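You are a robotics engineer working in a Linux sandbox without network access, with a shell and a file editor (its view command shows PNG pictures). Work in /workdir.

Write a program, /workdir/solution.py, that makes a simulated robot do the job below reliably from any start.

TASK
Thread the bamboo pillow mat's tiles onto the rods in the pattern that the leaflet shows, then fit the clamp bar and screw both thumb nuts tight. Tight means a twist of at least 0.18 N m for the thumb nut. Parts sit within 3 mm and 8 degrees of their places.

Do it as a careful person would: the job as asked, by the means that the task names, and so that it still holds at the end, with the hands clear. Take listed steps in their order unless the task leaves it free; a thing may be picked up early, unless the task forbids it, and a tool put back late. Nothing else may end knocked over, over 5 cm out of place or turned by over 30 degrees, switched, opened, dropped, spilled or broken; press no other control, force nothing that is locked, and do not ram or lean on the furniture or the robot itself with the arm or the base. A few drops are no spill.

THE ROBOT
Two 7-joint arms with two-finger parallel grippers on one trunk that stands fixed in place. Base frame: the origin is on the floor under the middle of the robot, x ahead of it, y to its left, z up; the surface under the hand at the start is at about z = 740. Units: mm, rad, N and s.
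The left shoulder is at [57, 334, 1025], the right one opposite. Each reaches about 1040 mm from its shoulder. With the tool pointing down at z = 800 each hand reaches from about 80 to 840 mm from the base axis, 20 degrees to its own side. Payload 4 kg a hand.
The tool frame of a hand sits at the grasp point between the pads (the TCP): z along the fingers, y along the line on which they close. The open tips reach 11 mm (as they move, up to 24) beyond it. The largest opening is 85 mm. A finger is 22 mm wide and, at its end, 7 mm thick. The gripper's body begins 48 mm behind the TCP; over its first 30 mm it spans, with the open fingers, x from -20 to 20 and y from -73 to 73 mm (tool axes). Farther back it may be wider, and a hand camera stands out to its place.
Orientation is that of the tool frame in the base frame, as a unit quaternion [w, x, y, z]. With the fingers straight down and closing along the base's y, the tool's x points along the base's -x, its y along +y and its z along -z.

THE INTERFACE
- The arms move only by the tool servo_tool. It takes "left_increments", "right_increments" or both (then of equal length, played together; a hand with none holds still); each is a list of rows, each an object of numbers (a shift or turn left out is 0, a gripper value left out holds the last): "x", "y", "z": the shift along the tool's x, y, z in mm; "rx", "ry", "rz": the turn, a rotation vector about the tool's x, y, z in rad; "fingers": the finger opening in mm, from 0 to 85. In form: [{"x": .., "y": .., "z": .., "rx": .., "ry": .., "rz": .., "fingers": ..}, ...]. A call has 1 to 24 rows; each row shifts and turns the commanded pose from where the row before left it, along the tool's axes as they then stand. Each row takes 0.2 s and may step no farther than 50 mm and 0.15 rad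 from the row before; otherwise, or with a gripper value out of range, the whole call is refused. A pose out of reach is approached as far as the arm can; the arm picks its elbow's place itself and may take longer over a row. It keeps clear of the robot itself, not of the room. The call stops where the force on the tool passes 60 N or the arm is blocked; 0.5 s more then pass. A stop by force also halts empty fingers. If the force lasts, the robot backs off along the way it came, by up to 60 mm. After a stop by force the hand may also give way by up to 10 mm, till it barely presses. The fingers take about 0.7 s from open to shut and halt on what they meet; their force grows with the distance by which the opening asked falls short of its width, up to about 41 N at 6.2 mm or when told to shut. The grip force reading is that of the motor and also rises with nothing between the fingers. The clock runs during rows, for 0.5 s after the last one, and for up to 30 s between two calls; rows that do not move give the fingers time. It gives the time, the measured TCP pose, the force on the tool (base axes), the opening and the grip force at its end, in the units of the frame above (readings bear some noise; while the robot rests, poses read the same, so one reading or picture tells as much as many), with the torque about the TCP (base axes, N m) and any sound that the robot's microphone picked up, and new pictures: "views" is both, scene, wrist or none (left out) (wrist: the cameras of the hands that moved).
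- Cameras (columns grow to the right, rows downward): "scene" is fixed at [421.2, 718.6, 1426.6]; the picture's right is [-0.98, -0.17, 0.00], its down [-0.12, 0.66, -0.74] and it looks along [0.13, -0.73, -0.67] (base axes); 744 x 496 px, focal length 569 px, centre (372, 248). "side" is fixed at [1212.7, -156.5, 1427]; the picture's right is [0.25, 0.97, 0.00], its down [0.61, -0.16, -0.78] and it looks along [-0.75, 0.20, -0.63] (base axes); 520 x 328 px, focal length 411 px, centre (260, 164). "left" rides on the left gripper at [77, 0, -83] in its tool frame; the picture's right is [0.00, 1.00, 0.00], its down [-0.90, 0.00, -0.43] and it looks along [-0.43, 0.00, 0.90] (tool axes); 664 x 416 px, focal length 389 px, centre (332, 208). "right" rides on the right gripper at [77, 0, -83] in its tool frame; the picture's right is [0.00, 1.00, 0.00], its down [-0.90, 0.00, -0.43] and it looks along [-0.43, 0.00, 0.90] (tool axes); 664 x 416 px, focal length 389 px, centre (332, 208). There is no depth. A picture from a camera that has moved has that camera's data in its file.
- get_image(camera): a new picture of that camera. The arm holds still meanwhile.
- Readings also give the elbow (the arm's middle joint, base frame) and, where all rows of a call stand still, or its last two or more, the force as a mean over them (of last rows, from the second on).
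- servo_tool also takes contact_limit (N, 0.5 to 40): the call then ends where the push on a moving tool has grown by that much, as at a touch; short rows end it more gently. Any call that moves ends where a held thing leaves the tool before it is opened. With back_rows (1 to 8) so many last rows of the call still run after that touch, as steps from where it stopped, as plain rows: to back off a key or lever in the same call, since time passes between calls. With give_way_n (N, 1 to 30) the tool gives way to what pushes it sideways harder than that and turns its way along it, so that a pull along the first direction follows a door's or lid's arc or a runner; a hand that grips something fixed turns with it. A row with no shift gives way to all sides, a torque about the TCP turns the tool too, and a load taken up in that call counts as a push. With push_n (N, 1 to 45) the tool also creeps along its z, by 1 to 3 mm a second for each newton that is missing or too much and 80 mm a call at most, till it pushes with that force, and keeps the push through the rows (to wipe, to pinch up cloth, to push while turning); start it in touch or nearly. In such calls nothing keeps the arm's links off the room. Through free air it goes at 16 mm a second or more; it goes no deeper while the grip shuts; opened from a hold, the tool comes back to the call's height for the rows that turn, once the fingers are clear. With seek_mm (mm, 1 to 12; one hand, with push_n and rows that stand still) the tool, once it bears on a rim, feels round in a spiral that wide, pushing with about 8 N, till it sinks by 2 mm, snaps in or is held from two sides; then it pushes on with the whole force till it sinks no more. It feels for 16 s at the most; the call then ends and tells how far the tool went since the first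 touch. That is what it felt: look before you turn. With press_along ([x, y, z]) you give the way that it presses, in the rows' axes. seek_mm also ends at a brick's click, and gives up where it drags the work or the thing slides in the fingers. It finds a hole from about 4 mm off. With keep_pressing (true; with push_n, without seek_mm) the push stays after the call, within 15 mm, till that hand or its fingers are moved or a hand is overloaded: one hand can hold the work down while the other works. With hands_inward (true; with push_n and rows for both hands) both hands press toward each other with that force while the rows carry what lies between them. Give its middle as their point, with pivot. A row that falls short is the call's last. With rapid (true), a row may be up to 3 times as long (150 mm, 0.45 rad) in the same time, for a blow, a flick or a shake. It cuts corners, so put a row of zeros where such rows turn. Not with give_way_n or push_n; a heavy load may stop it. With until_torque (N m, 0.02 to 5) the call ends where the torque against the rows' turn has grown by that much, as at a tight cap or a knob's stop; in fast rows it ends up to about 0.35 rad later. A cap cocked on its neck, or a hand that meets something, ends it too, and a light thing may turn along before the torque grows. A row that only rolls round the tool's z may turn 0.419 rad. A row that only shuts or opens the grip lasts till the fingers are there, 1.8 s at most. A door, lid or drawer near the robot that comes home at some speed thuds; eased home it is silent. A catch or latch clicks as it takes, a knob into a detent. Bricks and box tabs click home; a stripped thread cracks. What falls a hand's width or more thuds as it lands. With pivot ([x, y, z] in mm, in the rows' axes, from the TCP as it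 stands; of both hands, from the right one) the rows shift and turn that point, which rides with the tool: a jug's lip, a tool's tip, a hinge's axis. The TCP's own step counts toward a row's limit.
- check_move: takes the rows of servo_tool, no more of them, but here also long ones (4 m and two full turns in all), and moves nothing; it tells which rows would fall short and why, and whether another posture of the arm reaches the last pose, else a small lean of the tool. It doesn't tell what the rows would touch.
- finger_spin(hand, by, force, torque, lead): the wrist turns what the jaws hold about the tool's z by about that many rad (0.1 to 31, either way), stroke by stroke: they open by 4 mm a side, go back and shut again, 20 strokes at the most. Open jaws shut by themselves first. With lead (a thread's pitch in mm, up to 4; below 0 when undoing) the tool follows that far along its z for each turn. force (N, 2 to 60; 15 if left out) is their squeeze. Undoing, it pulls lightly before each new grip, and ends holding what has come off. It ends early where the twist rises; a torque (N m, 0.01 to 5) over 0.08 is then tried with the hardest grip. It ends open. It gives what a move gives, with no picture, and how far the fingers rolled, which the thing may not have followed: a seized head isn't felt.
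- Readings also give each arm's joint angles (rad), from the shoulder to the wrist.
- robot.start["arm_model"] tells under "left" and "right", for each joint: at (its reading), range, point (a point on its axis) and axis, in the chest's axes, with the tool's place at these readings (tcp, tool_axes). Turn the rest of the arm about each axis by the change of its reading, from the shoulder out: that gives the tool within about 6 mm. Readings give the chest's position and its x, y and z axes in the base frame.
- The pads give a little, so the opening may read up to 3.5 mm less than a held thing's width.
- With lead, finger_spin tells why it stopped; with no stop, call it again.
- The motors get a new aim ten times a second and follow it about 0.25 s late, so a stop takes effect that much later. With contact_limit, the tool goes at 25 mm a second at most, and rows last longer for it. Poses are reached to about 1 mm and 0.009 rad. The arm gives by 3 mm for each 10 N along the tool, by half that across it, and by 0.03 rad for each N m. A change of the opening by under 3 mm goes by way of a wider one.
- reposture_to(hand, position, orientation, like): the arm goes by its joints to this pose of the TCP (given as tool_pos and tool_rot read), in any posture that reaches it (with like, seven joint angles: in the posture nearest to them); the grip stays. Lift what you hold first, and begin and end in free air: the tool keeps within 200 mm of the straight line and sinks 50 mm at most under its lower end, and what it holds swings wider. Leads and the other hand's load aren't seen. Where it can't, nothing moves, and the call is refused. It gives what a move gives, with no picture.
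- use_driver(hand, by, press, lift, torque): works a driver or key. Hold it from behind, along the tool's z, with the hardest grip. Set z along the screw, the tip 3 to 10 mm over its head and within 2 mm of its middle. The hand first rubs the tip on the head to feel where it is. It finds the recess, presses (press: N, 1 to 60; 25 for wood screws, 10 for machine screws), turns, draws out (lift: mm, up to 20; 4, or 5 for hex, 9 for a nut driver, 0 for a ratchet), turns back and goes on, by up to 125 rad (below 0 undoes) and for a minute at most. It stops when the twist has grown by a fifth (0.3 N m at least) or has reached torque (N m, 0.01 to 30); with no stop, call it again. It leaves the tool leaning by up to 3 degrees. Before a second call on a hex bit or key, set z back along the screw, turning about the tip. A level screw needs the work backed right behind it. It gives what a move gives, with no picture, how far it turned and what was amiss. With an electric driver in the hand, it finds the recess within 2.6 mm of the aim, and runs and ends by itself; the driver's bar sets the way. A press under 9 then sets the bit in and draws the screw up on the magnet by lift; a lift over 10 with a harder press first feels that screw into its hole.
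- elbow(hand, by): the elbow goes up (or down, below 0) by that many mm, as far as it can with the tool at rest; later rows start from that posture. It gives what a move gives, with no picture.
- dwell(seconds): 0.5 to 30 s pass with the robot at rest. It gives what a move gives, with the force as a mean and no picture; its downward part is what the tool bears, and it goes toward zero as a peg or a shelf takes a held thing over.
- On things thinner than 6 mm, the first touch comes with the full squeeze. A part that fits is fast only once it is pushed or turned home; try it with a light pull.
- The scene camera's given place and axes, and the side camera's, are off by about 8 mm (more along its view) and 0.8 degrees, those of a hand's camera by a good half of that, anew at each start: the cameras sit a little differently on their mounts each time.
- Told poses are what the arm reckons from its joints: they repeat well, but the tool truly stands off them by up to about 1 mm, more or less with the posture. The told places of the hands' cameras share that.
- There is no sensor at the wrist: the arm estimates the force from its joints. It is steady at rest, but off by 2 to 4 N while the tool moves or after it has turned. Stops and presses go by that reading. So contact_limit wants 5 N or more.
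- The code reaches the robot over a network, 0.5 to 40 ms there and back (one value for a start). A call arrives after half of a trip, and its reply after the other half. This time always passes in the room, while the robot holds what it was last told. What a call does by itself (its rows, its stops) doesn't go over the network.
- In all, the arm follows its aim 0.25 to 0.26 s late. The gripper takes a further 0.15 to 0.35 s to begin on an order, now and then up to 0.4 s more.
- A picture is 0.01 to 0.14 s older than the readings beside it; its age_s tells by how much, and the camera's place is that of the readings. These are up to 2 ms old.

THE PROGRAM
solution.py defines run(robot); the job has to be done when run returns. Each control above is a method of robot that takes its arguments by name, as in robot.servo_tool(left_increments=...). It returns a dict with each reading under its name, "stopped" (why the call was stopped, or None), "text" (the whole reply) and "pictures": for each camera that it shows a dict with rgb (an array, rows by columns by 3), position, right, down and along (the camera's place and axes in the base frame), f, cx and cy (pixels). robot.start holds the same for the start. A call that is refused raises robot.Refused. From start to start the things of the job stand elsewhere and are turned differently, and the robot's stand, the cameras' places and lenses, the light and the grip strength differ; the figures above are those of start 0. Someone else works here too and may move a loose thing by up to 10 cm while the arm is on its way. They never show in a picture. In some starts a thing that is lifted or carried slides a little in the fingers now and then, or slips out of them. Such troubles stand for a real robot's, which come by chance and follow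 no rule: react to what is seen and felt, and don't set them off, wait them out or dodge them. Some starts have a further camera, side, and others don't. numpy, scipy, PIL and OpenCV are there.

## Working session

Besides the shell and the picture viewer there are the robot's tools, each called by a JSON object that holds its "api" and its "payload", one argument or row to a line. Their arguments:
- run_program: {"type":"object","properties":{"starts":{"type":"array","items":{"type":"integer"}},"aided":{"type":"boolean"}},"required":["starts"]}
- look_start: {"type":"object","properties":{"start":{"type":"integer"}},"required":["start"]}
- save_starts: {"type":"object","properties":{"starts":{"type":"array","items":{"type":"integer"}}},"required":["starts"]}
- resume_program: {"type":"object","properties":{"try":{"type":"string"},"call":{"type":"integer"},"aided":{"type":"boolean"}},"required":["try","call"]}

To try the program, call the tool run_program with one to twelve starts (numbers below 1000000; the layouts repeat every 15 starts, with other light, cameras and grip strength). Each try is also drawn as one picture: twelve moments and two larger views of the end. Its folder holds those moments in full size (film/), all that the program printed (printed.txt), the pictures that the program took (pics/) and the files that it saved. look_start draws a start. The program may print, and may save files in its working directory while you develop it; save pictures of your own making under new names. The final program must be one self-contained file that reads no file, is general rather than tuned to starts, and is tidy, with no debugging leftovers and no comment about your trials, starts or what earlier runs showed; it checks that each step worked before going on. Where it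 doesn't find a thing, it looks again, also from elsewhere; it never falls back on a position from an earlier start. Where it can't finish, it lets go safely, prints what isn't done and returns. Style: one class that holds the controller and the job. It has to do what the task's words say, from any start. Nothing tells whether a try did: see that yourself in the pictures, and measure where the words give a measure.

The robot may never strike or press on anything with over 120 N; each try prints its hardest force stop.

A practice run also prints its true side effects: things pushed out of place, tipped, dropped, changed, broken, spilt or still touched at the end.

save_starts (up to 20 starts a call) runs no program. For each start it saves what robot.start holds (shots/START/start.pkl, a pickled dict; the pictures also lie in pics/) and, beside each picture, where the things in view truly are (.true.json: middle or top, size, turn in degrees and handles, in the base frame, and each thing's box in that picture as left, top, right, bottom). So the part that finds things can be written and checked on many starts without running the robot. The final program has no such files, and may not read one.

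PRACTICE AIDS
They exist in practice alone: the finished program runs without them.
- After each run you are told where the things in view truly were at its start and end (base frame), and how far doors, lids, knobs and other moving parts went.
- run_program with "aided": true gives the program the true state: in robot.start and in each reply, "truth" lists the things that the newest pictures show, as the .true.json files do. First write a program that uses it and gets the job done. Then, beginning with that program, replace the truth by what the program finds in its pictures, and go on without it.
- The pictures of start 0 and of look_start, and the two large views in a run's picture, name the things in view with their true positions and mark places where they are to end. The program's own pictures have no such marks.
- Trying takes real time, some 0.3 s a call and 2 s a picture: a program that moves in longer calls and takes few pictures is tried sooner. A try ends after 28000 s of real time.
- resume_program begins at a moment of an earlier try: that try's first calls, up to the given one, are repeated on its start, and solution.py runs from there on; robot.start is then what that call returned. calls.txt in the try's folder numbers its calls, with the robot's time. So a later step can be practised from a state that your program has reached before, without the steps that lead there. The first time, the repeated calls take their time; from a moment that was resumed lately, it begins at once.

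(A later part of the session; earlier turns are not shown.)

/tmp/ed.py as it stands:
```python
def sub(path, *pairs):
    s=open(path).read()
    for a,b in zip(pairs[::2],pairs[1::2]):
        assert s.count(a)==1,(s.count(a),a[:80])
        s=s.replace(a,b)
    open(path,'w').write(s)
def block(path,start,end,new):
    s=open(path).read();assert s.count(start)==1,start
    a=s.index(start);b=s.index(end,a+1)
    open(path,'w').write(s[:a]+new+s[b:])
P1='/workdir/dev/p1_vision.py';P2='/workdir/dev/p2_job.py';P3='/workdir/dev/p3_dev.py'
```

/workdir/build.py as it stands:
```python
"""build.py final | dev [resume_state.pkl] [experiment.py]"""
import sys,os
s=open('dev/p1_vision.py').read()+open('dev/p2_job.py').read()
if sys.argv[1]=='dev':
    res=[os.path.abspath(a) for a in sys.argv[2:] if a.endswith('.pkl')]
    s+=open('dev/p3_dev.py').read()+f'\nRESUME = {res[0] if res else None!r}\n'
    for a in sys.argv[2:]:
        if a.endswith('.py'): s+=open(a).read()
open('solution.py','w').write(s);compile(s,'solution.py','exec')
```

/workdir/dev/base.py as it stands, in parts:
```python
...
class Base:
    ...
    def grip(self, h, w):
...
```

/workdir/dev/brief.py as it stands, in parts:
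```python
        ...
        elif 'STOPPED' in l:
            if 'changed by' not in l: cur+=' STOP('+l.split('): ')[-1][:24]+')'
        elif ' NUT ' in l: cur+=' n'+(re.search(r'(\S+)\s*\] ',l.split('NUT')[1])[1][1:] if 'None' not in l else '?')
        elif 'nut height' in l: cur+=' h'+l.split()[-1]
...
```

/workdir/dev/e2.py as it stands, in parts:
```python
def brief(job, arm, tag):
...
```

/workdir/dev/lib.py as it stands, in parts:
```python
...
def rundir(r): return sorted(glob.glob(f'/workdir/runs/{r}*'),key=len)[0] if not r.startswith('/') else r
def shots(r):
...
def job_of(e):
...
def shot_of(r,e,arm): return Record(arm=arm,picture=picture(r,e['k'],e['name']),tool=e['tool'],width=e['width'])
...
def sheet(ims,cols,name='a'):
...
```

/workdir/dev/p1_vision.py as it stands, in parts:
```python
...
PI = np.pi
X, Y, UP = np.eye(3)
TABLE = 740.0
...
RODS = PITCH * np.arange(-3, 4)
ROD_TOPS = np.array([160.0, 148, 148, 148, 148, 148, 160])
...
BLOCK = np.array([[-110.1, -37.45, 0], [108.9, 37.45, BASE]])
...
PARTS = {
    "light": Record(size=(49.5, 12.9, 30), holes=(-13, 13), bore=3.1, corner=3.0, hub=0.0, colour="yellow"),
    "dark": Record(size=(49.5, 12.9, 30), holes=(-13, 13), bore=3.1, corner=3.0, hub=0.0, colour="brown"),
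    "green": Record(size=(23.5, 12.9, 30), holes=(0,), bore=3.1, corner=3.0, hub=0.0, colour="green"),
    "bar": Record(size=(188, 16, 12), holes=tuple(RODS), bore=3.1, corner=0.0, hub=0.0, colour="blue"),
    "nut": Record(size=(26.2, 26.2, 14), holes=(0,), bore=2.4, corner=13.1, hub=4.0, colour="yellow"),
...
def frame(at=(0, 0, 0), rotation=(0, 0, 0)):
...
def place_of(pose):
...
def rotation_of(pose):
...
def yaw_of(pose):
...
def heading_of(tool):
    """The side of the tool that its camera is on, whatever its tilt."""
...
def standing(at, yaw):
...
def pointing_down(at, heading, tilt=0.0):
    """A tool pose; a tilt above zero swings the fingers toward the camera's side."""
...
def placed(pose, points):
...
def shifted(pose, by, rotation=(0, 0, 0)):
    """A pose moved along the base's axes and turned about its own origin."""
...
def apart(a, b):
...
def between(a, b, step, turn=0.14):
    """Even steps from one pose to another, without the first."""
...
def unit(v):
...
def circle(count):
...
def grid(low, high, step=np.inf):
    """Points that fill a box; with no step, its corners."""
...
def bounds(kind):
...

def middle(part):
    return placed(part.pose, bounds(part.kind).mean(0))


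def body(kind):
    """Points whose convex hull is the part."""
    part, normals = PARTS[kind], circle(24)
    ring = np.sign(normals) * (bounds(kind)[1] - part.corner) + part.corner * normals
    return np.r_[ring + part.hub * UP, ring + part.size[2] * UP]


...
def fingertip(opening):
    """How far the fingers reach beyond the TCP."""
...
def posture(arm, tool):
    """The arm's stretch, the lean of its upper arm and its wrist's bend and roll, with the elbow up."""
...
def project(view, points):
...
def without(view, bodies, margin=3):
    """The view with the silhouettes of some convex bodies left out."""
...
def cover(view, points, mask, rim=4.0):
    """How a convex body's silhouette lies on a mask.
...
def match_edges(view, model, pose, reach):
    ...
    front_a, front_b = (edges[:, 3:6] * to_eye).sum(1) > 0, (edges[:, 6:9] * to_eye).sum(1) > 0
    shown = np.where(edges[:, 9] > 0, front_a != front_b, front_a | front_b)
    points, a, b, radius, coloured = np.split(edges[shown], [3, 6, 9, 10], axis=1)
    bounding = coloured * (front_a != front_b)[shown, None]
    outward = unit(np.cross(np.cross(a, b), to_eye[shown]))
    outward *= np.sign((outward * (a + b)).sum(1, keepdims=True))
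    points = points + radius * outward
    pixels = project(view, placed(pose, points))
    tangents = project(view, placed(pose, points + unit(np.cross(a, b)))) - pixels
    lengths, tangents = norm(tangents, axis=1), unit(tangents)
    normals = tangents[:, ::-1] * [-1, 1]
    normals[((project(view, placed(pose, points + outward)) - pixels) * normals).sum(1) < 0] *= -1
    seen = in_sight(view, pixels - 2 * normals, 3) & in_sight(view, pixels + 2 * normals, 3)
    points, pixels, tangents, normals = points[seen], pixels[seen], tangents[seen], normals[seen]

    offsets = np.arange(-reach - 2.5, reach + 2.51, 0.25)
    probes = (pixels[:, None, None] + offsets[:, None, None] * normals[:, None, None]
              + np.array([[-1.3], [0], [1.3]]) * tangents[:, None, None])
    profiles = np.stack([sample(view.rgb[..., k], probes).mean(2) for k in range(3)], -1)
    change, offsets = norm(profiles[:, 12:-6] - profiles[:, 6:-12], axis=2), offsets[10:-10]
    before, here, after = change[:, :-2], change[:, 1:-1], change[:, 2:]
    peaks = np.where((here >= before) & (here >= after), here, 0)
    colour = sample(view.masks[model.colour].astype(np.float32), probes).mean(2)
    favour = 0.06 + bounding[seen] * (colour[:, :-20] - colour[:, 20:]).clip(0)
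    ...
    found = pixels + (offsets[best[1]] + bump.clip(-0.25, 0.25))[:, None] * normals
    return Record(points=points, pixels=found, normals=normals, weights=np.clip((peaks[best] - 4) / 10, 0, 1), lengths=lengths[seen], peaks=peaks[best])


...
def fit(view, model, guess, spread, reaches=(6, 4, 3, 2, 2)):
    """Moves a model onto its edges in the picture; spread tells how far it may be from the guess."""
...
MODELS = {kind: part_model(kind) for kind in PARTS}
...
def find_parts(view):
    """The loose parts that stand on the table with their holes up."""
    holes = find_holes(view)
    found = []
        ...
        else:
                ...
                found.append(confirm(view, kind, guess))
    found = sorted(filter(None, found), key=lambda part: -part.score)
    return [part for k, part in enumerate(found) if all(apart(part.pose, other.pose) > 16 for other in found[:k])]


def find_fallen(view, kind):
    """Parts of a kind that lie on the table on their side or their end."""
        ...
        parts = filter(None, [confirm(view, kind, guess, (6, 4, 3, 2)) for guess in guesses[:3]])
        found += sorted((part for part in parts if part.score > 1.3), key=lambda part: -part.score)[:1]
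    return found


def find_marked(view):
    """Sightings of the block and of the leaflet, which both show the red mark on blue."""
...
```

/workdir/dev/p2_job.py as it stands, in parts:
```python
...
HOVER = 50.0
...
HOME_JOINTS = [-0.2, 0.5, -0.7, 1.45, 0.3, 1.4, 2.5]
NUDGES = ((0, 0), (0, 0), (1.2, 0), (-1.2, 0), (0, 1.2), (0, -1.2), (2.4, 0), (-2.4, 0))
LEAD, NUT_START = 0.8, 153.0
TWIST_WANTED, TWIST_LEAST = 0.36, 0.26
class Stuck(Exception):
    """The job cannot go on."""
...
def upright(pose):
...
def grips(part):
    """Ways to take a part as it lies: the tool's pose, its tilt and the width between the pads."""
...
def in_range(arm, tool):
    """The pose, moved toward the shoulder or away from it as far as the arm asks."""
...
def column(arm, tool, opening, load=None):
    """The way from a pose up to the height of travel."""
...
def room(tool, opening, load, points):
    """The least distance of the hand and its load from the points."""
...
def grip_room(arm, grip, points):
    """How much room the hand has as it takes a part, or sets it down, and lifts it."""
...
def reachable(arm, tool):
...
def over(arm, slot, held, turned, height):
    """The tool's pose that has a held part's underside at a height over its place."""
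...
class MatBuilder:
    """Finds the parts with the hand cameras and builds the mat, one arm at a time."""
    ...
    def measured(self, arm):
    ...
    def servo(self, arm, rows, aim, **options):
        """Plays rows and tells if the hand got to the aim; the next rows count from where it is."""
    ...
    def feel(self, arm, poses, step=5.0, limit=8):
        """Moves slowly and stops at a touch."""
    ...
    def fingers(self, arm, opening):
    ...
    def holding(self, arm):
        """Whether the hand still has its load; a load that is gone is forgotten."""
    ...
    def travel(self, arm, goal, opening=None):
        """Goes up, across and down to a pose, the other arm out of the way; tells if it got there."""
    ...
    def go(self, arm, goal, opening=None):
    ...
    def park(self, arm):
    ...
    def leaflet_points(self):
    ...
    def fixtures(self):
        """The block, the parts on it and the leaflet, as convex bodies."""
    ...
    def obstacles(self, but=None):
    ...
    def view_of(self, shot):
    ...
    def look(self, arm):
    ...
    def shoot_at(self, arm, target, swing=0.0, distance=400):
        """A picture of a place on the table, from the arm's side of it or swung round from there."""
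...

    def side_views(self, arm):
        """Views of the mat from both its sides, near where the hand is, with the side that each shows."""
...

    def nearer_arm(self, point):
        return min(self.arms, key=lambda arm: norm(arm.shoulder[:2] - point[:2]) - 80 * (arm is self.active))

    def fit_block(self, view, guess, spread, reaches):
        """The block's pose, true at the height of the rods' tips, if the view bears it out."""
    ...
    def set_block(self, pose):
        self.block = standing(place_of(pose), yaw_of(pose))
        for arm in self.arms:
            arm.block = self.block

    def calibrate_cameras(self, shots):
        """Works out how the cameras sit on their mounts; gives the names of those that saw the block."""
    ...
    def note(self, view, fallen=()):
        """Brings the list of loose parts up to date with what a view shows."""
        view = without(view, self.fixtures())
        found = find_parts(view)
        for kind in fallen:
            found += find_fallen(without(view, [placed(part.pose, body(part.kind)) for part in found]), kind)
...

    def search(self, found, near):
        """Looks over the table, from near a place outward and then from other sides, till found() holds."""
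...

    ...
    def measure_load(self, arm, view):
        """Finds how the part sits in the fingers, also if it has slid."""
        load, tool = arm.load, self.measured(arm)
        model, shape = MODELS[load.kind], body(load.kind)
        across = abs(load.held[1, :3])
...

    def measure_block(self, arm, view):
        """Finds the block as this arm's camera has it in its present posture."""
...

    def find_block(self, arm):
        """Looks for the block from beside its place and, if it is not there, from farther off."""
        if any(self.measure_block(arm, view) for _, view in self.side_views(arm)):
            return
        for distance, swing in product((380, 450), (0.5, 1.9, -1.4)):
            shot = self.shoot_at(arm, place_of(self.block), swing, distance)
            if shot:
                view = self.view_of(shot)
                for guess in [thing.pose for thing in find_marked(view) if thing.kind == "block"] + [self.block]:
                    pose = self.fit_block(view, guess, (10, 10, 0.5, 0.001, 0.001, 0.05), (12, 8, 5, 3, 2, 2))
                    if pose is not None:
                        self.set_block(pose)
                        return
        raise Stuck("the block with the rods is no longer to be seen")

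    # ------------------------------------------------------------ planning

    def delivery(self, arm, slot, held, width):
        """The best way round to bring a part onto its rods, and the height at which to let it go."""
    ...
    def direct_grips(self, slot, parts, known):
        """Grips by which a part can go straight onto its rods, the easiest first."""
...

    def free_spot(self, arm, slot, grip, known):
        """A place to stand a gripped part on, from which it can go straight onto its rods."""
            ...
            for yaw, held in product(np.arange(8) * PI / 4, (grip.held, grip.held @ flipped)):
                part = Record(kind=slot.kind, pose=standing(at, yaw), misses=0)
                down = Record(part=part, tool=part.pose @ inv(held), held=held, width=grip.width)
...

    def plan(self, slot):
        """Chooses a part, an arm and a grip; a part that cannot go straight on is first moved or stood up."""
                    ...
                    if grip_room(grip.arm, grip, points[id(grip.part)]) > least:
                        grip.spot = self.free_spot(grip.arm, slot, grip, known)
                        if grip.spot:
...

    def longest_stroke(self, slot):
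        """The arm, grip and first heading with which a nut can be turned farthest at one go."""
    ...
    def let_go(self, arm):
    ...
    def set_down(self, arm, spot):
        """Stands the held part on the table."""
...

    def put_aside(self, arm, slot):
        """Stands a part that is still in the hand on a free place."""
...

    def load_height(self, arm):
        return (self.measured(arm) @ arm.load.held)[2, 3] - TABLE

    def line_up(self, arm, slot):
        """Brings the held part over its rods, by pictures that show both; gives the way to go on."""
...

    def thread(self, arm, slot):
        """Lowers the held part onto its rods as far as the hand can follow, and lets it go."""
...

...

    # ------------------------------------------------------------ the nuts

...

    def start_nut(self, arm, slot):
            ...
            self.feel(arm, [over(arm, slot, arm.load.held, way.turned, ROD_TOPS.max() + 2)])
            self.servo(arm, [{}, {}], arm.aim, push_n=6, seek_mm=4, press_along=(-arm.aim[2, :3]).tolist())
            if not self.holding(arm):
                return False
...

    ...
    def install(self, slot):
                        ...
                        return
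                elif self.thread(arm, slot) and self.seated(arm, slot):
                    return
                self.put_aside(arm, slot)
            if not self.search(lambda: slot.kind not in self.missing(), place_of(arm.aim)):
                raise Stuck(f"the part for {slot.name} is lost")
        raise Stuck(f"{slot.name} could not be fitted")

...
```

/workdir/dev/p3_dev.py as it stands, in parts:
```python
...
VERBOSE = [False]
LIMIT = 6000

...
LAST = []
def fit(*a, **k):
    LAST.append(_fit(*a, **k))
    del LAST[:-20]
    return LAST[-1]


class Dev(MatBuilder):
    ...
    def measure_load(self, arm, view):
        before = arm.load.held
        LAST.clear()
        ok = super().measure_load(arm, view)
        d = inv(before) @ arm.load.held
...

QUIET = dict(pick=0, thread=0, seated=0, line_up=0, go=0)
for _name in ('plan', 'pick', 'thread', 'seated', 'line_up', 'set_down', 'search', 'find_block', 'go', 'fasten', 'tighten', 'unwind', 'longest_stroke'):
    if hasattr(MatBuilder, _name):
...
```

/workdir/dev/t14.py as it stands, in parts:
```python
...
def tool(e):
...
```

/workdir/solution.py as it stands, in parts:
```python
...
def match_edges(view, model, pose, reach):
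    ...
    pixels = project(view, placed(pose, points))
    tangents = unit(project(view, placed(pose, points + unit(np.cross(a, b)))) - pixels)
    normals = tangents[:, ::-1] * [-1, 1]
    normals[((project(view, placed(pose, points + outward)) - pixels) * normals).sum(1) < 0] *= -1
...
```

```bash
cd /workdir; python3 - <<'E'
exec(open('/tmp/ed.py').read())
sub(P1,'''    tangents = project(view, placed(pose, points + unit(np.cross(a, b)))) - pixels
    lengths, tangents = norm(tangents, axis=1), unit(tangents)
''','''    tangents = unit(project(view, placed(pose, points + unit(np.cross(a, b)))) - pixels)
''',', lengths=lengths[seen], peaks=peaks[best])',')')
sub(P1,'''def find_fallen(view, kind):''','''def find_held(view, kind, tool, held):
    """A part in the fingers. It counts as slid only where that fits the picture clearly better."""
    model, pose, across = MODELS[kind], tool @ held, abs(held[1, :3])
    found = fit(view, model, pose, np.r_[0.3 + 0.3 * across, 0.002 + 0.002 * across], (5, 3, 2, 2))
    best = found.score + 0.05
    if found.score < 0.8:
        pad = tool @ frame((0, 0, 17))
        for x, drop, tilt in product((0, -5, 5), (-3, 3, 7, 11), (0, -0.2, 0.2, -0.45, 0.45)):
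            guess = shifted(pad @ frame((x, 0, 0), tilt * Y) @ inv(pad) @ pose, -drop * UP)
            slid = fit(view, model, guess, np.r_[1.5 - across, 0.003 + 0.015 * across], (8, 5, 3, 2))
            aside, down = np.split(place_of(slid.pose) - place_of(pose), [2])
            turn = norm(rotation_of(slid.pose @ inv(pose)))
            worth = slid.score - 0.25 * turn - 0.01 * norm(aside) - 0.003 * abs(down[0])
            if worth > best:
                found, best = slid, worth
    return found


def find_fallen(view, kind):''')
block(P2,'''        load, tool = arm.load, self.measured(arm)
        model, shape''','    def measure_block','''        tool = self.measured(arm)
        found = find_held(view.whole, arm.load.kind, tool, arm.load.held)
        if found.score > 0.4:
            arm.load.held = inv(tool) @ found.pose
        return found.score > 0.4

''')
E
cat > /tmp/t2.py <<'E'
exec(open('/workdir/dev/lib.py').read())
import sys
C=pickle.load(open('/workdir/dev/loads.pkl','rb'));pad=frame((0,0,17))
cases=[(0,0,0),(0,2,0),(0,4,0),(0,8,0),(3,3,.1),(-2,5,-.25),(0,0,.35)]
res={c:[] for c in cases}
for c in C[int(sys.argv[1])::2]:
    c.view.rgb=c.view.rgb.astype(np.float32);across=abs(c.held[1,:3])
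    null=fit(c.view,MODELS[c.kind],c.tool@c.held,np.r_[.3+.3*across,.002+.002*across],(5,3,2,2)).pose
    for x,z,t in cases:
        prior=inv(c.tool)@shifted(c.tool@pad@frame((-x,0,0),-t*Y)@inv(pad)@c.held,z*UP)
        f=find_held(c.view,c.kind,c.tool,prior);d=inv(null)@f.pose
        res[x,z,t].append((c.kind[0],norm(place_of(d)[:2]),abs(d[2,3]),norm(rotation_of(d)),f.score))
for k,v in res.items():
    print(k,len(v),'med',np.round(np.median([r[1:4] for r in v],0)*[1,1,100],1),'bad',[f'{r[0]} {r[1]:.1f} {r[2]:.0f} {r[3]:.2f} s{r[4]:.2f}' for r in v if r[1]>2 or r[3]>.08][:7])
E
export OMP_NUM_THREADS=1 OPENBLAS_NUM_THREADS=1; time (python3 /tmp/t2.py 0 > /tmp/o0 & python3 /tmp/t2.py 1 >/tmp/o1; wait); cat /tmp/o0 /tmp/o1
```

```text
(0, 0, 0) 33 med [0. 0. 0.] bad ['g 2.6 5 0.02 s0.73']
(0, 2, 0) 33 med [0.4 0.9 0.3] bad ['g 3.2 7 0.02 s0.73']
(0, 4, 0) 33 med [0.3 0.5 0.4] bad ['g 2.6 5 0.02 s0.73']
(0, 8, 0) 33 med [0.3 0.5 0.3] bad []
(3, 3, 0.1) 33 med [0.6 0.9 1.2] bad ['g 8.2 7 0.10 s0.83', 'l 3.4 3 0.05 s0.78', 'g 7.0 5 0.08 s0.68', 'g 3.0 7 0.04 s0.77', 'd 5.0 5 0.09 s0.70', 'g 4.0 6 0.12 s0.56', 'g 6.8 5 0.08 s0.63']
(-2, 5, -0.25) 33 med [0.4 0.6 0.6] bad ['g 6.7 6 0.76 s0.69', 'g 2.8 6 0.03 s0.76', 'g 5.9 4 0.24 s0.59', 'g 6.1 4 0.25 s0.59', 'g 1.3 2 0.26 s0.64', 'l 6.5 7 0.24 s0.67', 'g 0.1 3 0.24 s0.68']
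(0, 0, 0.35) 33 med [3.7 1.7 6.5] bad ['d 10.3 4 0.36 s0.62', 'd 10.8 0 0.34 s0.63', 'g 8.6 7 0.12 s0.86', 'l 8.2 1 0.35 s0.54', 'l 3.3 3 0.05 s0.76', 'g 13.0 4 0.38 s0.74', 'g 7.4 5 0.09 s0.65']
(0, 0, 0) 32 med [0. 0. 0.] bad ['g 2.8 5 0.02 s0.65']
(0, 2, 0) 32 med [0.3 0.8 0.3] bad ['g 3.3 6 0.03 s0.63']
(0, 4, 0) 32 med [0.3 0.4 0.4] bad ['g 2.8 5 0.02 s0.65']
(0, 8, 0) 32 med [0.3 0.3 0.4] bad ['g 1.7 5 0.14 s0.64', 'g 0.8 4 0.20 s0.69']
(3, 3, 0.1) 32 med [0.5 0.7 1. ] bad ['g 3.4 5 0.12 s0.67', 'd 2.4 2 0.03 s0.76', 'g 7.0 5 0.08 s0.59', 'g 6.9 5 0.08 s0.67', 'd 2.0 1 0.03 s0.68', 'l 2.0 2 0.04 s0.75', 'l 2.8 2 0.08 s0.80']
(-2, 5, -0.25) 32 med [0.3 0.5 0.8] bad ['g 6.1 5 0.27 s0.60', 'g 1.2 2 0.25 s0.63', 'l 2.1 2 0.02 s0.72', 'g 0.2 4 0.24 s0.67']
(0, 0, 0.35) 32 med [0.4 0.5 1.2] bad ['d 5.8 0 0.17 s0.68', 'g 7.8 1 0.35 s0.46', 'd 5.5 3 0.09 s0.65', 'g 7.6 1 0.35 s0.46', 'g 7.3 5 0.09 s0.67', 'l 4.1 3 0.11 s0.78', 'g 4.5 6 0.36 s0.64']
real	3m28.447s
user	6m51.360s
sys	0m0.411s
```

```bash
cd /workdir; python3 - <<'E'
exec(open('/tmp/ed.py').read())
sub(P1,'- 0.01 * norm(aside)','- 0.018 * norm(aside)')
E
ls runs/013_start6/*.pkl | tail -20 | tr '\n' ' '; cat > dev/top.py <<'E'
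def top_view(j,extra=()):
    im=np.full((1000,1300,3),235,np.uint8);P=lambda p:np.c_[650-p[:,1],1150-p[:,0]].astype(np.int32)
    for p in P(j.leaflet_points()): cv2.circle(im,tuple(map(int,p)),1,(0,0,0),-1)
    cv2.fillConvexPoly(im,cv2.convexHull(P(placed(j.block,grid(*BLOCK)))),(80,100,200))
    col=dict(light=(220,190,100),dark=(120,70,40),green=(50,160,50),bar=(60,60,255),nut=(230,200,0))
    for q in j.parts: cv2.fillConvexPoly(im,cv2.convexHull(P(placed(q.pose,body(q.kind)))),col[q.kind])
    for a in j.arms: cv2.circle(im,tuple(map(int,P(a.shoulder[None])[0])),715,(200,0,0),1)
    return im
def state(R,n):
    j=MatBuilder.__new__(MatBuilder);vars(j).update(pickle.load(open(f'{rundir(R)}/state{n}.pkl','rb')));return j
E
cat dev/top.py >> dev/lib.py; cat > /tmp/t2.py <<'E'
exec(open('/workdir/dev/lib.py').read())
j=state('013_start6',266);slot=[s for s in j.slots if not s.done][0]
print(place_of(j.leaflet),[a.shoulder for a in j.arms])
for part in j.parts:
    if part.kind!='light':continue
    pts=j.obstacles(part);print(place_of(part.pose),np.degrees(yaw_of(part.pose)))
    for arm in j.arms:
        for g in grips(part):
            if reachable(arm,g.tool):
                r=grip_room(arm,g,pts);print('  ',arm.name,g.tilt,g.width,round(np.degrees(heading_of(g.tool))),'room',round(r,1),'direct',bool(j.delivery(arm,slot,g.held,g.width)),'spot',r>3 and bool(j.free_spot(arm,slot,g,{})))
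sheet([top_view(j)[100:900,100:1200]],1)
E
python3 /tmp/t2.py
```

```text
runs/013_start6/shots.pkl runs/013_start6/state112.pkl runs/013_start6/state124.pkl runs/013_start6/state136.pkl runs/013_start6/state148.pkl runs/013_start6/state161.pkl runs/013_start6/state188.pkl runs/013_start6/state201.pkl runs/013_start6/state228.pkl runs/013_start6/state240.pkl runs/013_start6/state266.pkl runs/013_start6/state43.pkl runs/013_start6/state56.pkl runs/013_start6/state69.pkl runs/013_start6/state82.pkl runs/013_start6/state95.pkl [877.9  59.1 740. ] [array([  60. ,  330.2, 1024.9]), array([  59.8, -329.8, 1024.9])]
[724.  -82.1 742.2] -71.11336594992495
   left 0.5 49.5 19 room 0.0 direct False spot False
   left 0.65 49.5 19 room 0.0 direct False spot False
   left 0.8 49.5 19 room 0.0 direct False spot False
   left 0.95 49.5 19 room 0.0 direct False spot False
   left -0.55 49.5 -161 room 0.0 direct False spot False
   left -0.35 12.9 109 room 0.0 direct True spot False
   left -0.55 12.9 109 room 0.0 direct True spot False
   left 0.35 12.9 -71 room 0.0 direct True spot False
   left 0.5 12.9 -71 room 0.0 direct True spot False
   left 0.65 12.9 -71 room 0.0 direct False spot False
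   left 0.8 12.9 -71 room 0.0 direct False spot False
   left 0.95 12.9 -71 room 0.0 direct False spot False
   right 0 49.5 19 room 0.0 direct False spot False
   right 0.2 49.5 19 room 0.0 direct False spot False
   right 0.35 49.5 19 room 0.0 direct False spot False
   right 0.5 49.5 19 room 0.0 direct False spot False
   right 0 49.5 -161 room 0.0 direct False spot False
   right -0.2 49.5 -161 room 0.0 direct False spot False
   right -0.35 49.5 -161 room 0.0 direct False spot False
[712.6 -59.  740.2] 114.83239011237335
   left -0.35 49.5 -155 room 0.0 direct False spot False
   left -0.55 49.5 -155 room 0.0 direct False spot False
   left 0.35 49.5 25 room 0.0 direct False spot False
   left 0.5 49.5 25 room 0.0 direct False spot False
   left 0.65 49.5 25 room 0.0 direct False spot False
   left 0.8 49.5 25 room 0.0 direct False spot False
   left 0.95 49.5 25 room 0.0 direct False spot False
   left 0.2 12.9 -65 room 0.0 direct True spot False
   left 0.35 12.9 -65 room 0.0 direct True spot False
   left 0.5 12.9 -65 room 0.0 direct True spot False
   left 0.65 12.9 -65 room 0.0 direct False spot False
   left 0.8 12.9 -65 room 0.0 direct False spot False
   left -0.2 12.9 115 room 0.0 direct True spot False
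   left -0.35 12.9 115 room 0.0 direct True spot False
   left -0.55 12.9 115 room 0.0 direct True spot False
   right 0 49.5 -155 room 0.0 direct False spot False
   right -0.2 49.5 -155 room 0.0 direct False spot False
   right -0.35 49.5 -155 room 0.0 direct False spot False
   right 0 49.5 25 room 0.0 direct False spot False
   right 0.2 49.5 25 room 0.0 direct False spot False
   right 0.35 49.5 25 room 0.0 direct False spot False
   right 0 12.9 -65 room 0.0 direct False spot False
   right 0.2 12.9 -65 room 0.0 direct False spot False
   right 0.35 12.9 -65 room 0.0 direct False spot False
   right 0 12.9 115 room 0.0 direct False spot False
   right -0.2 12.9 115 room 0.0 direct False spot False
   right -0.35 12.9 115 room 0.0 direct False spot False
```

View /workdir/v/a.png

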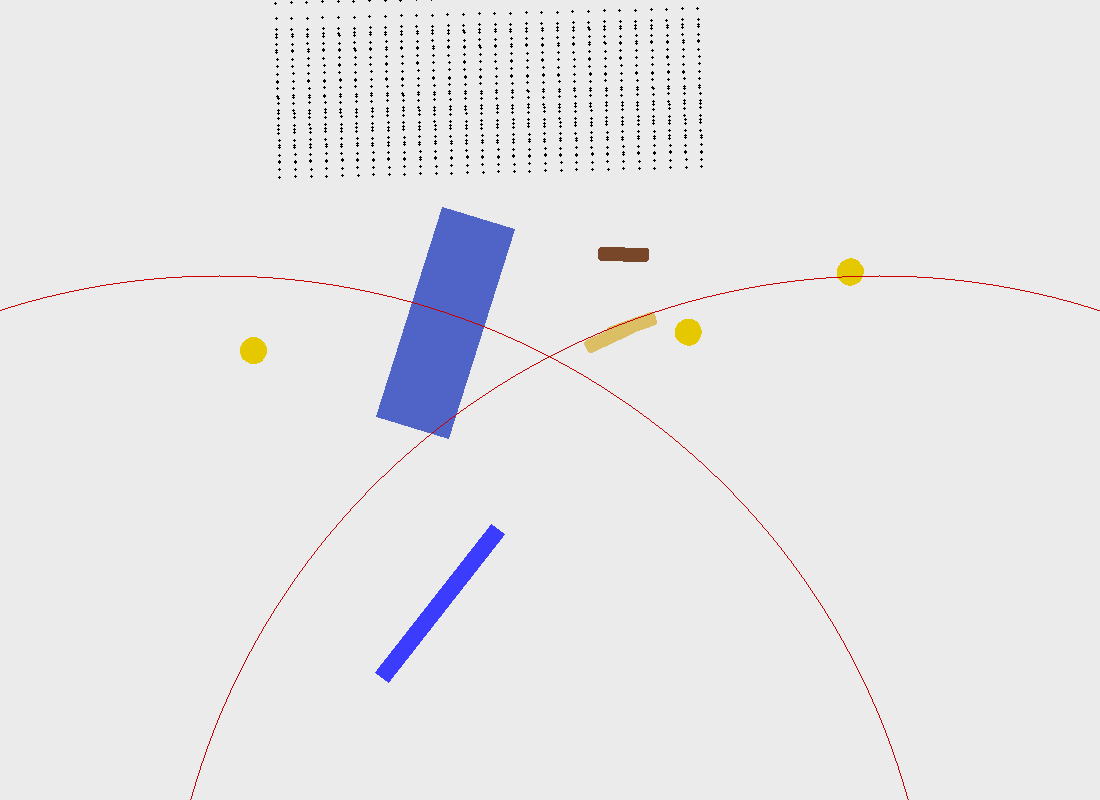

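```bash
cd /workdir; cat > /tmp/t2.py <<'E'
exec(open('/workdir/dev/lib.py').read())
# all detections against truth-free consensus
import collections
for R in ('013_start6','013_start11','013_start104'):
    S=shots(R);low=[]
    for p,e in zip(S,S[1:]):
        a=pickle.loads(p['state'])['parts'];b=pickle.loads(e['state'])['parts']
        if len(a)>0:
            for q in b:
                if all(apart(q.pose,o.pose)>8 or o.kind!=q.kind for o in a) and hasattr(q,'score') and p['n']<270: low.append((p['n'],p['tag'],q.kind,place_of(q.pose).round(),round(q.score,2),upright(q.pose)))
    print(R,*low,sep='\n  ')
E
python3 /tmp/t2.py | sed 's/np.float64//;s/array//;s/np.True_/up/'; grep parts runs/013_start6/log.txt | cut -c1-900
```

```text
013_start6
  (43, 'shoot_at', 'green', ([564., 390., 740.]), (1.91), up)
  (43, 'shoot_at', 'green', ([643., 208., 752.]), (1.36), np.False_)
  (56, 'side_views', 'green', ([625., 211., 740.]), (1.81), up)
013_start11
013_start104
[34] parts 21 bar<446.6 109.9 740.9 y141.9>1.9 dark<794.2 -76.2 739.8 y89.2>1.7 dark<762.5 252.3 740.3 y8.3>1.9 dark<680.0 231.1 739.9 y-38.5>1.9 dark<594.0 3.9 739.6 y9.8>1.8 dark<496.7 225.1 739.8 y-158.3>1.9 green<626.3 211.7 740.1 y166.5>1.9 green<494.7 -103.1 739.8 y172.3>1.9 green<605.8 -93.6 739.8 y112.1>1.9 light<528.8 -45.9 740.2 y-3.4>1.9 light<833.5 297.7 740.2 y33.6>1.9 light<705.9 -1.9 741.4 y-5.5>1.9 light<700.5 -141.2 740.3 y-7.3>1.9 light<721.4 -82.4 741.3 y-71.2>1.8 light<712.6 -59.0 740.2 y114.8>1.0 light<583.7 -177.3 740.4 y-137.2>1.9 light<460.3 310.9 740.4 y-81.7>1.8 nut<700.1 297.7 739.9 y0.7>1.9 nut<688.7 -5.9 740.0 y3.2>1.1 nut<778.0 -300.3 739.8 y5.6>1.9 nut<717.9 -138.1 739.9 y9.8>1.3
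```

```bash
cd /workdir; cat > /tmp/t2.py <<'E'
exec(open('/workdir/dev/lib.py').read())
import os
T=[];F=[];FF=[]
for R in ('013_start6','013_start11','013_start104','013_start107','013_start102','013_start114')[int(sys.argv[1])::2]:
    n0=min(int(f.split('state')[-1][:-4]) for f in glob.glob(rundir(R)+'/state*.pkl'));j=state(R,n0);A={a.name:a for a in j.arms}
    good=[p for p in j.parts if p.score>1.55];best={id(p):[] for p in good}
    for e in [e for e in shots(R) if e['n']<=n0]:
        v=without(j.view_of(shot_of(R,e,A[e['name']])),j.fixtures())
        for p in find_parts(v):
            m=[g for g in good if g.kind==p.kind and apart(g.pose,p.pose)<7]
            if m: T.append(p.score);best[id(m[0])].append(p.score)
            else: F.append((R[9:],p.kind,round(p.score,2),place_of(p.pose)[:2].round()))
        if e['n']%4==0:
          for k in PARTS:
            FF+=[(R[9:],k,round(p.score,2)) for p in find_fallen(v,k)]
    print(R,len(good),sorted(round(max(s,default=0),2) for s in best.values())[:5])
print(np.histogram(T,[0,1,1.1,1.2,1.3,1.4,1.5,1.6,1.7,1.8,2.1])[0]);print(F);print('fallen',FF)
E
export OMP_NUM_THREADS=1 OPENBLAS_NUM_THREADS=1; time (python3 /tmp/t2.py 0 > /tmp/o0 & python3 /tmp/t2.py 1 >/tmp/o1; wait); cat /tmp/o0 /tmp/o1 | sed 's/np.float64//g;s/array//g'
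```

```text
013_start6 18 [(1.87), (1.88), (1.89), (1.89), (1.89)]
013_start104 19 [(1.72), (1.76), (1.8), (1.8), (1.81)]
013_start102 19 [(1.8), (1.82), (1.84), (1.84), (1.85)]
[  0   0   0   0   0   0   1   8  49 187]
[('6', 'green', (1.82), ([628., 211.])), ('6', 'nut', (1.28), ([ 718., -138.])), ('6', 'green', (1.89), ([627., 212.])), ('6', 'green', (1.89), ([627., 212.])), ('6', 'light', (0.9), ([716., -59.])), ('6', 'green', (1.92), ([628., 213.])), ('6', 'light', (1.0), ([713., -59.])), ('6', 'green', (1.91), ([627., 213.])), ('6', 'nut', (1.14), ([689.,  -6.])), ('6', 'green', (1.85), ([626., 212.])), ('6', 'green', (1.89), ([627., 213.])), ('6', 'green', (1.88), ([628., 213.])), ('102', 'light', (0.9), ([ 622., -181.]))]
fallen [('6', 'dark', (1.34)), ('6', 'green', (1.33)), ('6', 'light', (1.58)), ('6', 'light', (1.45)), ('6', 'dark', (1.31)), ('6', 'nut', (1.53)), ('6', 'light', (1.5)), ('6', 'light', (1.56)), ('6', 'dark', (1.5)), ('6', 'light', (1.42)), ('6', 'green', (1.33)), ('6', 'green', (1.38)), ('104', 'light', (1.37)), ('104', 'green', (1.37)), ('104', 'nut', (1.33)), ('102', 'light', (1.39)), ('102', 'dark', (1.68)), ('102', 'nut', (1.39)), ('102', 'light', (1.42)), ('102', 'light', (1.34)), ('102', 'dark', (1.42)), ('102', 'dark', (1.43)), ('102', 'green', (1.45)), ('102', 'green', (1.32)), ('102', 'nut', (1.58)), ('102', 'light', (1.52)), ('102', 'green', (1.31)), ('102', 'nut', (1.41)), ('102', 'dark', (1.31)), ('102', 'green', (1.61)), ('102', 'bar', (1.37)), ('102', 'light', (1.33)), ('102', 'light', (1.33))]
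013_start11 19 [(1.71), (1.74), (1.77), (1.77), (1.8)]
013_start107 19 [(1.57), (1.77), (1.78), (1.83), (1.84)]
013_start114 19 [(1.77), (1.77), (1.84), (1.84), (1.85)]
[  0   0   0   0   0   0   4  22  75 124]
[('107', 'dark', (0.92), ([856., 216.])), ('107', 'nut', (1.14), ([ 646., -330.])), ('107', 'nut', (1.05), ([ 638., -331.])), ('107', 'dark', (1.31), ([ 640., -375.])), ('114', 'nut', (1.26), ([513., -48.]))]
fallen [('11', 'light', (1.37)), ('11', 'green', (1.33)), ('11', 'green', (1.49)), ('11', 'nut', (1.31)), ('11', 'light', (1.38)), ('11', 'light', (1.31)), ('11', 'green', (1.61)), ('11', 'green', (1.33)), ('11', 'light', (1.31)), ('11', 'nut', (1.34)), ('107', 'light', (1.4)), ('107', 'light', (1.51)), ('107', 'green', (1.36)), ('107', 'nut', (1.64)), ('107', 'green', (1.34)), ('107', 'green', (1.41)), ('107', 'green', (1.37)), ('107', 'nut', (1.6)), ('107', 'light', (1.38)), ('107', 'light', (1.7)), ('107', 'green', (1.3)), ('107', 'nut', (1.37)), ('107', 'nut', (1.34)), ('114', 'light', (1.42)), ('114', 'light', (1.45)), ('114', 'nut', (1.44)), ('114', 'light', (1.41)), ('114', 'light', (1.34)), ('114', 'light', (1.43)), ('114', 'nut', (1.52)), ('114', 'light', (1.34)), ('114', 'light', (1.46)), ('114', 'light', (1.46)), ('114', 'dark', (1.37)), ('114', 'green', (1.36)), ('114', 'light', (1.36)), ('114', 'green', (1.56)), ('114', 'green', (1.4))]
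real	0m15.342s
user	0m28.979s
sys	0m0.338s
```

```bash
cd /workdir; python3 - <<'E'
exec(open('/tmp/ed.py').read())
sub(P1,'''def body(kind):''','''def overlap(a, b):
    inner_a, inner_b = (bounds(part.kind) + [[3], [-3]] for part in (a, b))
    points = placed(inv(b.pose) @ a.pose, grid(*inner_a, 5))
    return ((points > inner_b[0]) & (points < inner_b[1])).all(1).any()


def distinct(parts):
    """Of parts that would fill the same space, the one that comes first."""
    kept = []
    for part in parts:
        twins = [other for other in kept if apart(part.pose, other.pose) < 130 and overlap(part, other)]
        for twin in twins:
            twin.misses = max(twin.misses, part.misses)
        kept += [] if twins else [part]
    return kept


def body(kind):''',
'''    found = sorted(filter(None, found), key=lambda part: -part.score)
    return [part for k, part in enumerate(found) if all(apart(part.pose, other.pose) > 16 for other in found[:k])]''',
'''    return distinct(sorted((part for part in found if part and part.score > 1.42), key=lambda part: -part.score))''',
'if part.score > 1.3)','if part.score > 1.42)')
block(P1,'def middle(part)','def overlap','')
block(P2,'        found = find_parts(view)\n','    def search(self','''        known = []
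        for part in self.parts:
            seen, inside, _ = cover(view, placed(part.pose, body(part.kind)), view.masks[PARTS[part.kind].colour])
            if seen < 0.95 or inside > 0.05:
                known.append((part.score, part))
        known += [(part.score + 0.3, part) for part in find_parts(view)]
        view = without(view, [placed(part.pose, body(part.kind)) for _, part in known])
        known += [(part.score, part) for kind in fallen for part in find_fallen(view, kind)]
        self.parts = distinct(part for _, part in sorted(known, key=lambda entry: -entry[0]))

''')
sub(P2,'part = Record(kind=slot.kind, pose=standing(at, yaw), misses=0)','part = Record(kind=slot.kind, pose=standing(at, yaw), score=1.5, misses=0)')
E
grep -n "middle(" dev/p*.py; cat > /tmp/t2.py <<'E'
exec(open('/workdir/dev/lib.py').read())
def test(v,a,slot,dz=0):
    (low, high), mask = bounds(slot.kind), v.masks[PARTS[slot.kind].colour]
    P=a.block @ frame((slot.x, 0, slot.z+dz));side=np.sign(placed(inv(P),place_of(v.pose))[1])
    top=grid((low[0]+2,low[1]+1.5,high[2]),(high[0]-2,high[1]-1.5,high[2]))
    face=grid((low[0] + 3, side * high[1], 2), (high[0] - 3, side * high[1], high[2] - 2))
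    above=grid((low[0]+3,-side*high[1],high[2]+7),(high[0]-3,-side*high[1],high[2]+16))
    return [round(x,2) for g in (top,face,above) for x in cover(v,placed(P,g),mask)[1:2]]+[round(cover(v,placed(P,top),mask)[0],1)]
for R in ('013_start6','013_start11','013_start104','013_start102','013_start114'):
  P=[];N=[];H=[];S=shots(R)
  for e in S:
    if e['tag']!='side_views':continue
    j,a=job_of(e)
    if a.load: continue
    v=j.view_of(shot_of(R,e,a));todo=[s for s in j.slots if not s.done]
    P.append([todo[0].kind[0]]+test(v,a,todo[0]))
    if len(todo)>1:
        s=Record(**{**vars(todo[1]),'kind':todo[1].kind});N.append(test(v,a,s)[0])
    H.append(test(v,a,todo[0],-12)[2])
  print(R,' '.join(f'{k}:{int(100*t)},{int(100*f)},{int(100*b)}'+('' if s>.9 else f'({s})') for k,t,f,b,s in P));print('  neg top',max(N),'high above',np.sort(H)[:5]*100)
E
python3 /tmp/t2.py
```

```text
013_start6 g:100,95,0 l:98,84,0 d:99,94,6 l:100,87,1 g:96,40,0 g:93,43,0 g:91,100,0 d:98,98,0 d:98,96,0 l:98,100,0 g:91,92,0 l:97,100,0 d:96,100,7 l:96,100,0 g:94,99,0 l:96,100,0
  neg top 0.23 high above [49. 50. 56. 57. 57.]
013_start11 g:96,94,0 l:96,86,0 d:100,96,3 l:99,98,0 g:94,81,0 d:96,100,0 d:94,97,49 l:93,100,0 g:89,98,0 l:92,100,0 d:93,100,32 l:94,90,0 g:86,94,0 l:90,99,0 l:91,100,0 d:91,97,8 b:63,97,0(0.5)
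  neg top 0.2 high above [27. 35. 37. 38. 39.]
013_start104 g:95,92,0 l:94,91,0 d:94,75,0 l:95,89,0 g:91,92,0 d:90,98,0 d:91,100,0 l:94,100,0 g:91,100,0 l:90,100,0 d:90,100,0 l:91,100,0 g:88,97,0 l:91,100,0 l:88,100,0(0.8) d:92,98,0 b:95,96,0(0.9)
  neg top 0.1 high above [34. 34. 37. 40. 42.]
013_start102 g:96,27,0 g:96,7,0 g:91,61,0 g:89,55,0
  neg top 0.0 high above [30. 39. 47. 48.]
013_start114 g:97,54,0 g:95,4,0 g:95,64,0 g:91,39,0
  neg top 0.0 high above [33. 38. 53. 54.]
```

```bash
cd /workdir; python3 - <<'E'
exec(open('/tmp/ed.py').read())
block(P2,'    def thread(self','    # ------------------------------------------------------------ the nuts','''    def seek(self, arm):
        """Presses the held part down lightly and feels round till its hole takes the rod."""
        self.servo(arm, [{}, {}], arm.aim, push_n=6, seek_mm=4, press_along=(-arm.aim[2, :3]).tolist())

    def thread(self, arm, slot):
        """Lowers the held part onto its rods as far as the hand can follow, and lets it go."""
        tips = ROD_TOPS[abs(RODS - slot.x) < PARTS[slot.kind].size[0] / 2]
        for _ in range(4):
            way = self.line_up(arm, slot)
            if not way:
                return
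            above, entered = (over(arm, slot, arm.load.held, way.turned, height)
                              for height in (tips.max() + 3, tips.min() - 5))
            level = shifted(above, (arm.aim[2, 3] - above[2, 3]) * UP)
            path = [level] + between(level, above, 5) + between(above, entered, 2)
            if not self.feel(arm, path, limit=7) and self.holding(arm):
                self.seek(arm)
            for limit in (8, 12):
                if self.holding(arm) and self.load_height(arm) < tips.min() - 2:
                    self.feel(arm, [shifted(arm.aim, (way.height - self.load_height(arm)) * UP)], limit=limit)
                if self.holding(arm) and self.load_height(arm) < way.height + (4 if limit == 8 else way.leeway):
                    self.let_go(arm)

    def seated(self, arm, slot):
        """Checks from the side that a part of the right colour is down in its place."""
        low, high = bounds(slot.kind) + [[2, 1.5, 0], [-2, -1.5, 0]]
        top, colour = grid((*low[:2], high[2]), high), PARTS[slot.kind].colour
        for view in self.mat_views(arm):
            seen, inside, _ = cover(view, placed(arm.block @ frame((slot.x, 0, slot.z)), top), view.masks[colour])
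            if seen > 0.4 and inside > 0.55:
                slot.done = True
                self.note(view)
                break
        return slot.done

''')
sub(P2,'''                if self.holding(arm) and self.load_height(arm) < way.height + (4 if limit == 8 else way.leeway):
                    self.let_go(arm)
''','''                    if self.holding(arm) and self.load_height(arm) < max(way.height + 4, tips.min() - 25):
                        self.let_go(arm)
''',
'''            self.servo(arm, [{}, {}], arm.aim, push_n=6, seek_mm=4, press_along=(-arm.aim[2, :3]).tolist())
            if not''','''            self.seek(arm)
            if not''',
'NUDGES = ((0, 0), (0, 0), (1.2, 0), (-1.2, 0), (0, 1.2), (0, -1.2), (2.4, 0), (-2.4, 0))\n','',
'''                elif self.thread(arm, slot) and self.seated(arm, slot):
                    return
''','''                else:
                    self.thread(arm, slot)
                    if not self.holding(arm) and self.seated(arm, slot):
                        return
''')
block(P2,'    def side_views(self','    def nearer_arm','''    def mat_views(self, arm):
        """Views of the mat: from both its sides near where the hand is, then from farther off."""
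        start = column(arm, arm.aim, arm.opening, arm.load)[-1]
        sides = sorted((1, -1), key=lambda side: side * arm.block[:3, 1] @ (place_of(start) - arm.shoulder))
        for side in sides:
            tool = in_range(arm, shifted(start, side * 120 * arm.block[:3, 1]))
            if room(tool, arm.opening, arm.load, self.leaflet_points()) > 20 and self.travel(arm, tool):
                yield self.look(arm)
        for swing in (0.5, 1.9, -1.4):
            shot = self.shoot_at(arm, place_of(self.block), swing, 420)
            if shot:
                yield self.view_of(shot)

''')
block(P2,'    def find_block(self','    # ------------------------------------------------------------ planning','''    def find_block(self, arm):
        """Looks for the block from other sides, at its place and wherever its red mark shows."""
        for view in self.mat_views(arm):
            if self.measure_block(arm, view):
                return
            for guess in [thing.pose for thing in find_marked(view) if thing.kind == "block"] + [self.block]:
                pose = self.fit_block(view, guess, (10, 10, 0.5, 0.001, 0.001, 0.05), (12, 8, 5, 3, 2, 2))
                if pose is not None:
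                    self.set_block(pose)
                    return
        raise Stuck("the block with the rods is no longer to be seen")

''')
block(P2,'    def free_spot(self','    def plan(self','''    def free_spots(self, arm, grip):
        """Ways to stand a gripped part on a free place, the handiest places first."""
        kind, points = grip.part.kind, self.obstacles(grip.part)
        flipped = frame(PARTS[kind].size[2] * UP, PI * X)
        best = np.array([500, np.clip(self.block[1, 3], -100, 100)])
        for at in sorted(grid((340, -320), (660, 320), 40), key=lambda at: norm(at - best)):
            if norm(points[:, :2] - at, axis=1).min() < 55:
                continue
            for yaw, held in product(np.arange(8) * PI / 4, (grip.held, grip.held @ flipped)):
                part = Record(kind=kind, pose=standing(at, yaw), score=1.5, misses=0)
                down = Record(part=part, tool=part.pose @ inv(held), held=held, width=grip.width)
                if (down.tool[2, 2] < -0.4 and reachable(arm, down.tool) and posture(arm, down.tool).bend > 0.5
                        and grip_room(arm, down, points) > 15):
                    yield down

    def relay_spot(self, slot, grip, known):
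        """A place to stand a gripped part on, from which it can go straight onto its rods."""
        points = self.obstacles(grip.part)
        for down in self.free_spots(grip.arm, grip):
            if any(grip_room(way.arm, way, points) > 15 for way in self.direct_grips(slot, [down.part], known)[:2]):
                return down
        return None

''')
sub(P2,'grip.spot = self.free_spot(grip.arm, slot, grip, known)','grip.spot = self.relay_spot(slot, grip, known)')
block(P2,'    def put_aside(self','    def load_height','''    def put_aside(self, arm):
        """Stands a part that is still in the hand on a free place, or lets it go just above the table."""
        for _ in range(2):
            if self.holding(arm):
                part = Record(kind=arm.load.kind)
                spot = next(self.free_spots(arm, Record(part=part, **vars(arm.load))), None)
                if spot:
                    self.set_down(arm, spot)
        if self.holding(arm):
            points = self.obstacles()[:, :2]
            at = max(grid((380, 0), (620, 300 * arm.side), 40), key=lambda at: norm(points - at, axis=1).min())
            tool = pointing_down((*at, TABLE + fingertip(arm.opening) + 2), PI)
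            if self.travel(arm, shifted(tool, HOVER * UP)):
                self.feel(arm, [tool], 2, limit=6)
            if self.holding(arm):
                self.let_go(arm)

''')
sub(P2,'self.put_aside(arm, slot)','self.put_aside(arm)',
'''        for arm in self.arms:
            self.park(arm)
''','''        for arm in self.arms:
            self.put_aside(arm)
            self.park(arm)
''')
sub(P3,"QUIET = dict(pick=0, thread=0, seated=0, line_up=0, go=0)","QUIET = dict(pick=0, seated=0, line_up=0, go=0)","('plan', 'pick', 'thread', 'seated',","('plan', 'pick', 'seated',",
'''        LAST.clear()
        ok = super().measure_load(arm, view)''','''        LAST.clear()
        ok = super().measure_load(arm, view)''',"del LAST[:-20]","del LAST[:-80]","LIMIT = 6000","LIMIT = 9000")
sub('/workdir/dev/brief.py',"        elif ' NUT ' in l","        elif 'went since' in l: cur+=' seek'+re.search(r': (\\[.*\\])',l)[1].replace(' ','')\n        elif ' NUT ' in l",
"if 'changed by' not in l:","if 'changed by' not in l and 'it sank' not in l:")
E
grep -n "grid((380, 0)" dev/p2_job.py; python3 - <<'E'
exec(open('/tmp/ed.py').read())
sub(P2,"grid((380, 0), (620, 300 * arm.side), 40), key","grid((380, 0), (620, 300), 40) * (1, arm.side),\n                     key")
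E
python3 build.py dev; cat > /tmp/t2.py <<'E'
exec(open('/workdir/dev/lib.py').read())
j=state('013_start6',266);slot=[s for s in j.slots if not s.done][0];j.parts=[p for p in j.parts if p.score>1.42]
p=j.plan(slot);print(p.arm.name,p.tilt,p.spot and place_of(p.spot.tool))
for s in j.slots[17:]:
    k=j.longest_stroke(s);print(k.arm.name,k.grip.tilt,k.angle); p=j.plan(s);print(p.arm.name,p.tilt,p.spot and place_of(p.spot.tool))
E
python3 /tmp/t2.py
```

```text
608:            at = max(grid((380, 0), (620, 300 * arm.side), 40), key=lambda at: norm(points - at, axis=1).min())
left 0.35 None
```

```bash
cd /workdir; python3 - <<'E'
exec(open('/tmp/ed.py').read())
block(P2,'''            for limit in (8, 12):
''','    def seated(self','''            if self.holding(arm) and self.load_height(arm) < tips.min() - 2:
                low = shifted(arm.aim, (way.height - self.load_height(arm)) * UP)
                if not self.feel(arm, [low]):
                    self.feel(arm, [low], limit=12)
                if self.holding(arm) and self.load_height(arm) < max(way.height + 4, tips.min() - 25):
                    self.let_go(arm)

''')
E
python3 build.py dev; cp dev/p1_vision.py bak/p1_0430.py; cp dev/p2_job.py bak/p2_0430.py
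```

```text
(no output)
```

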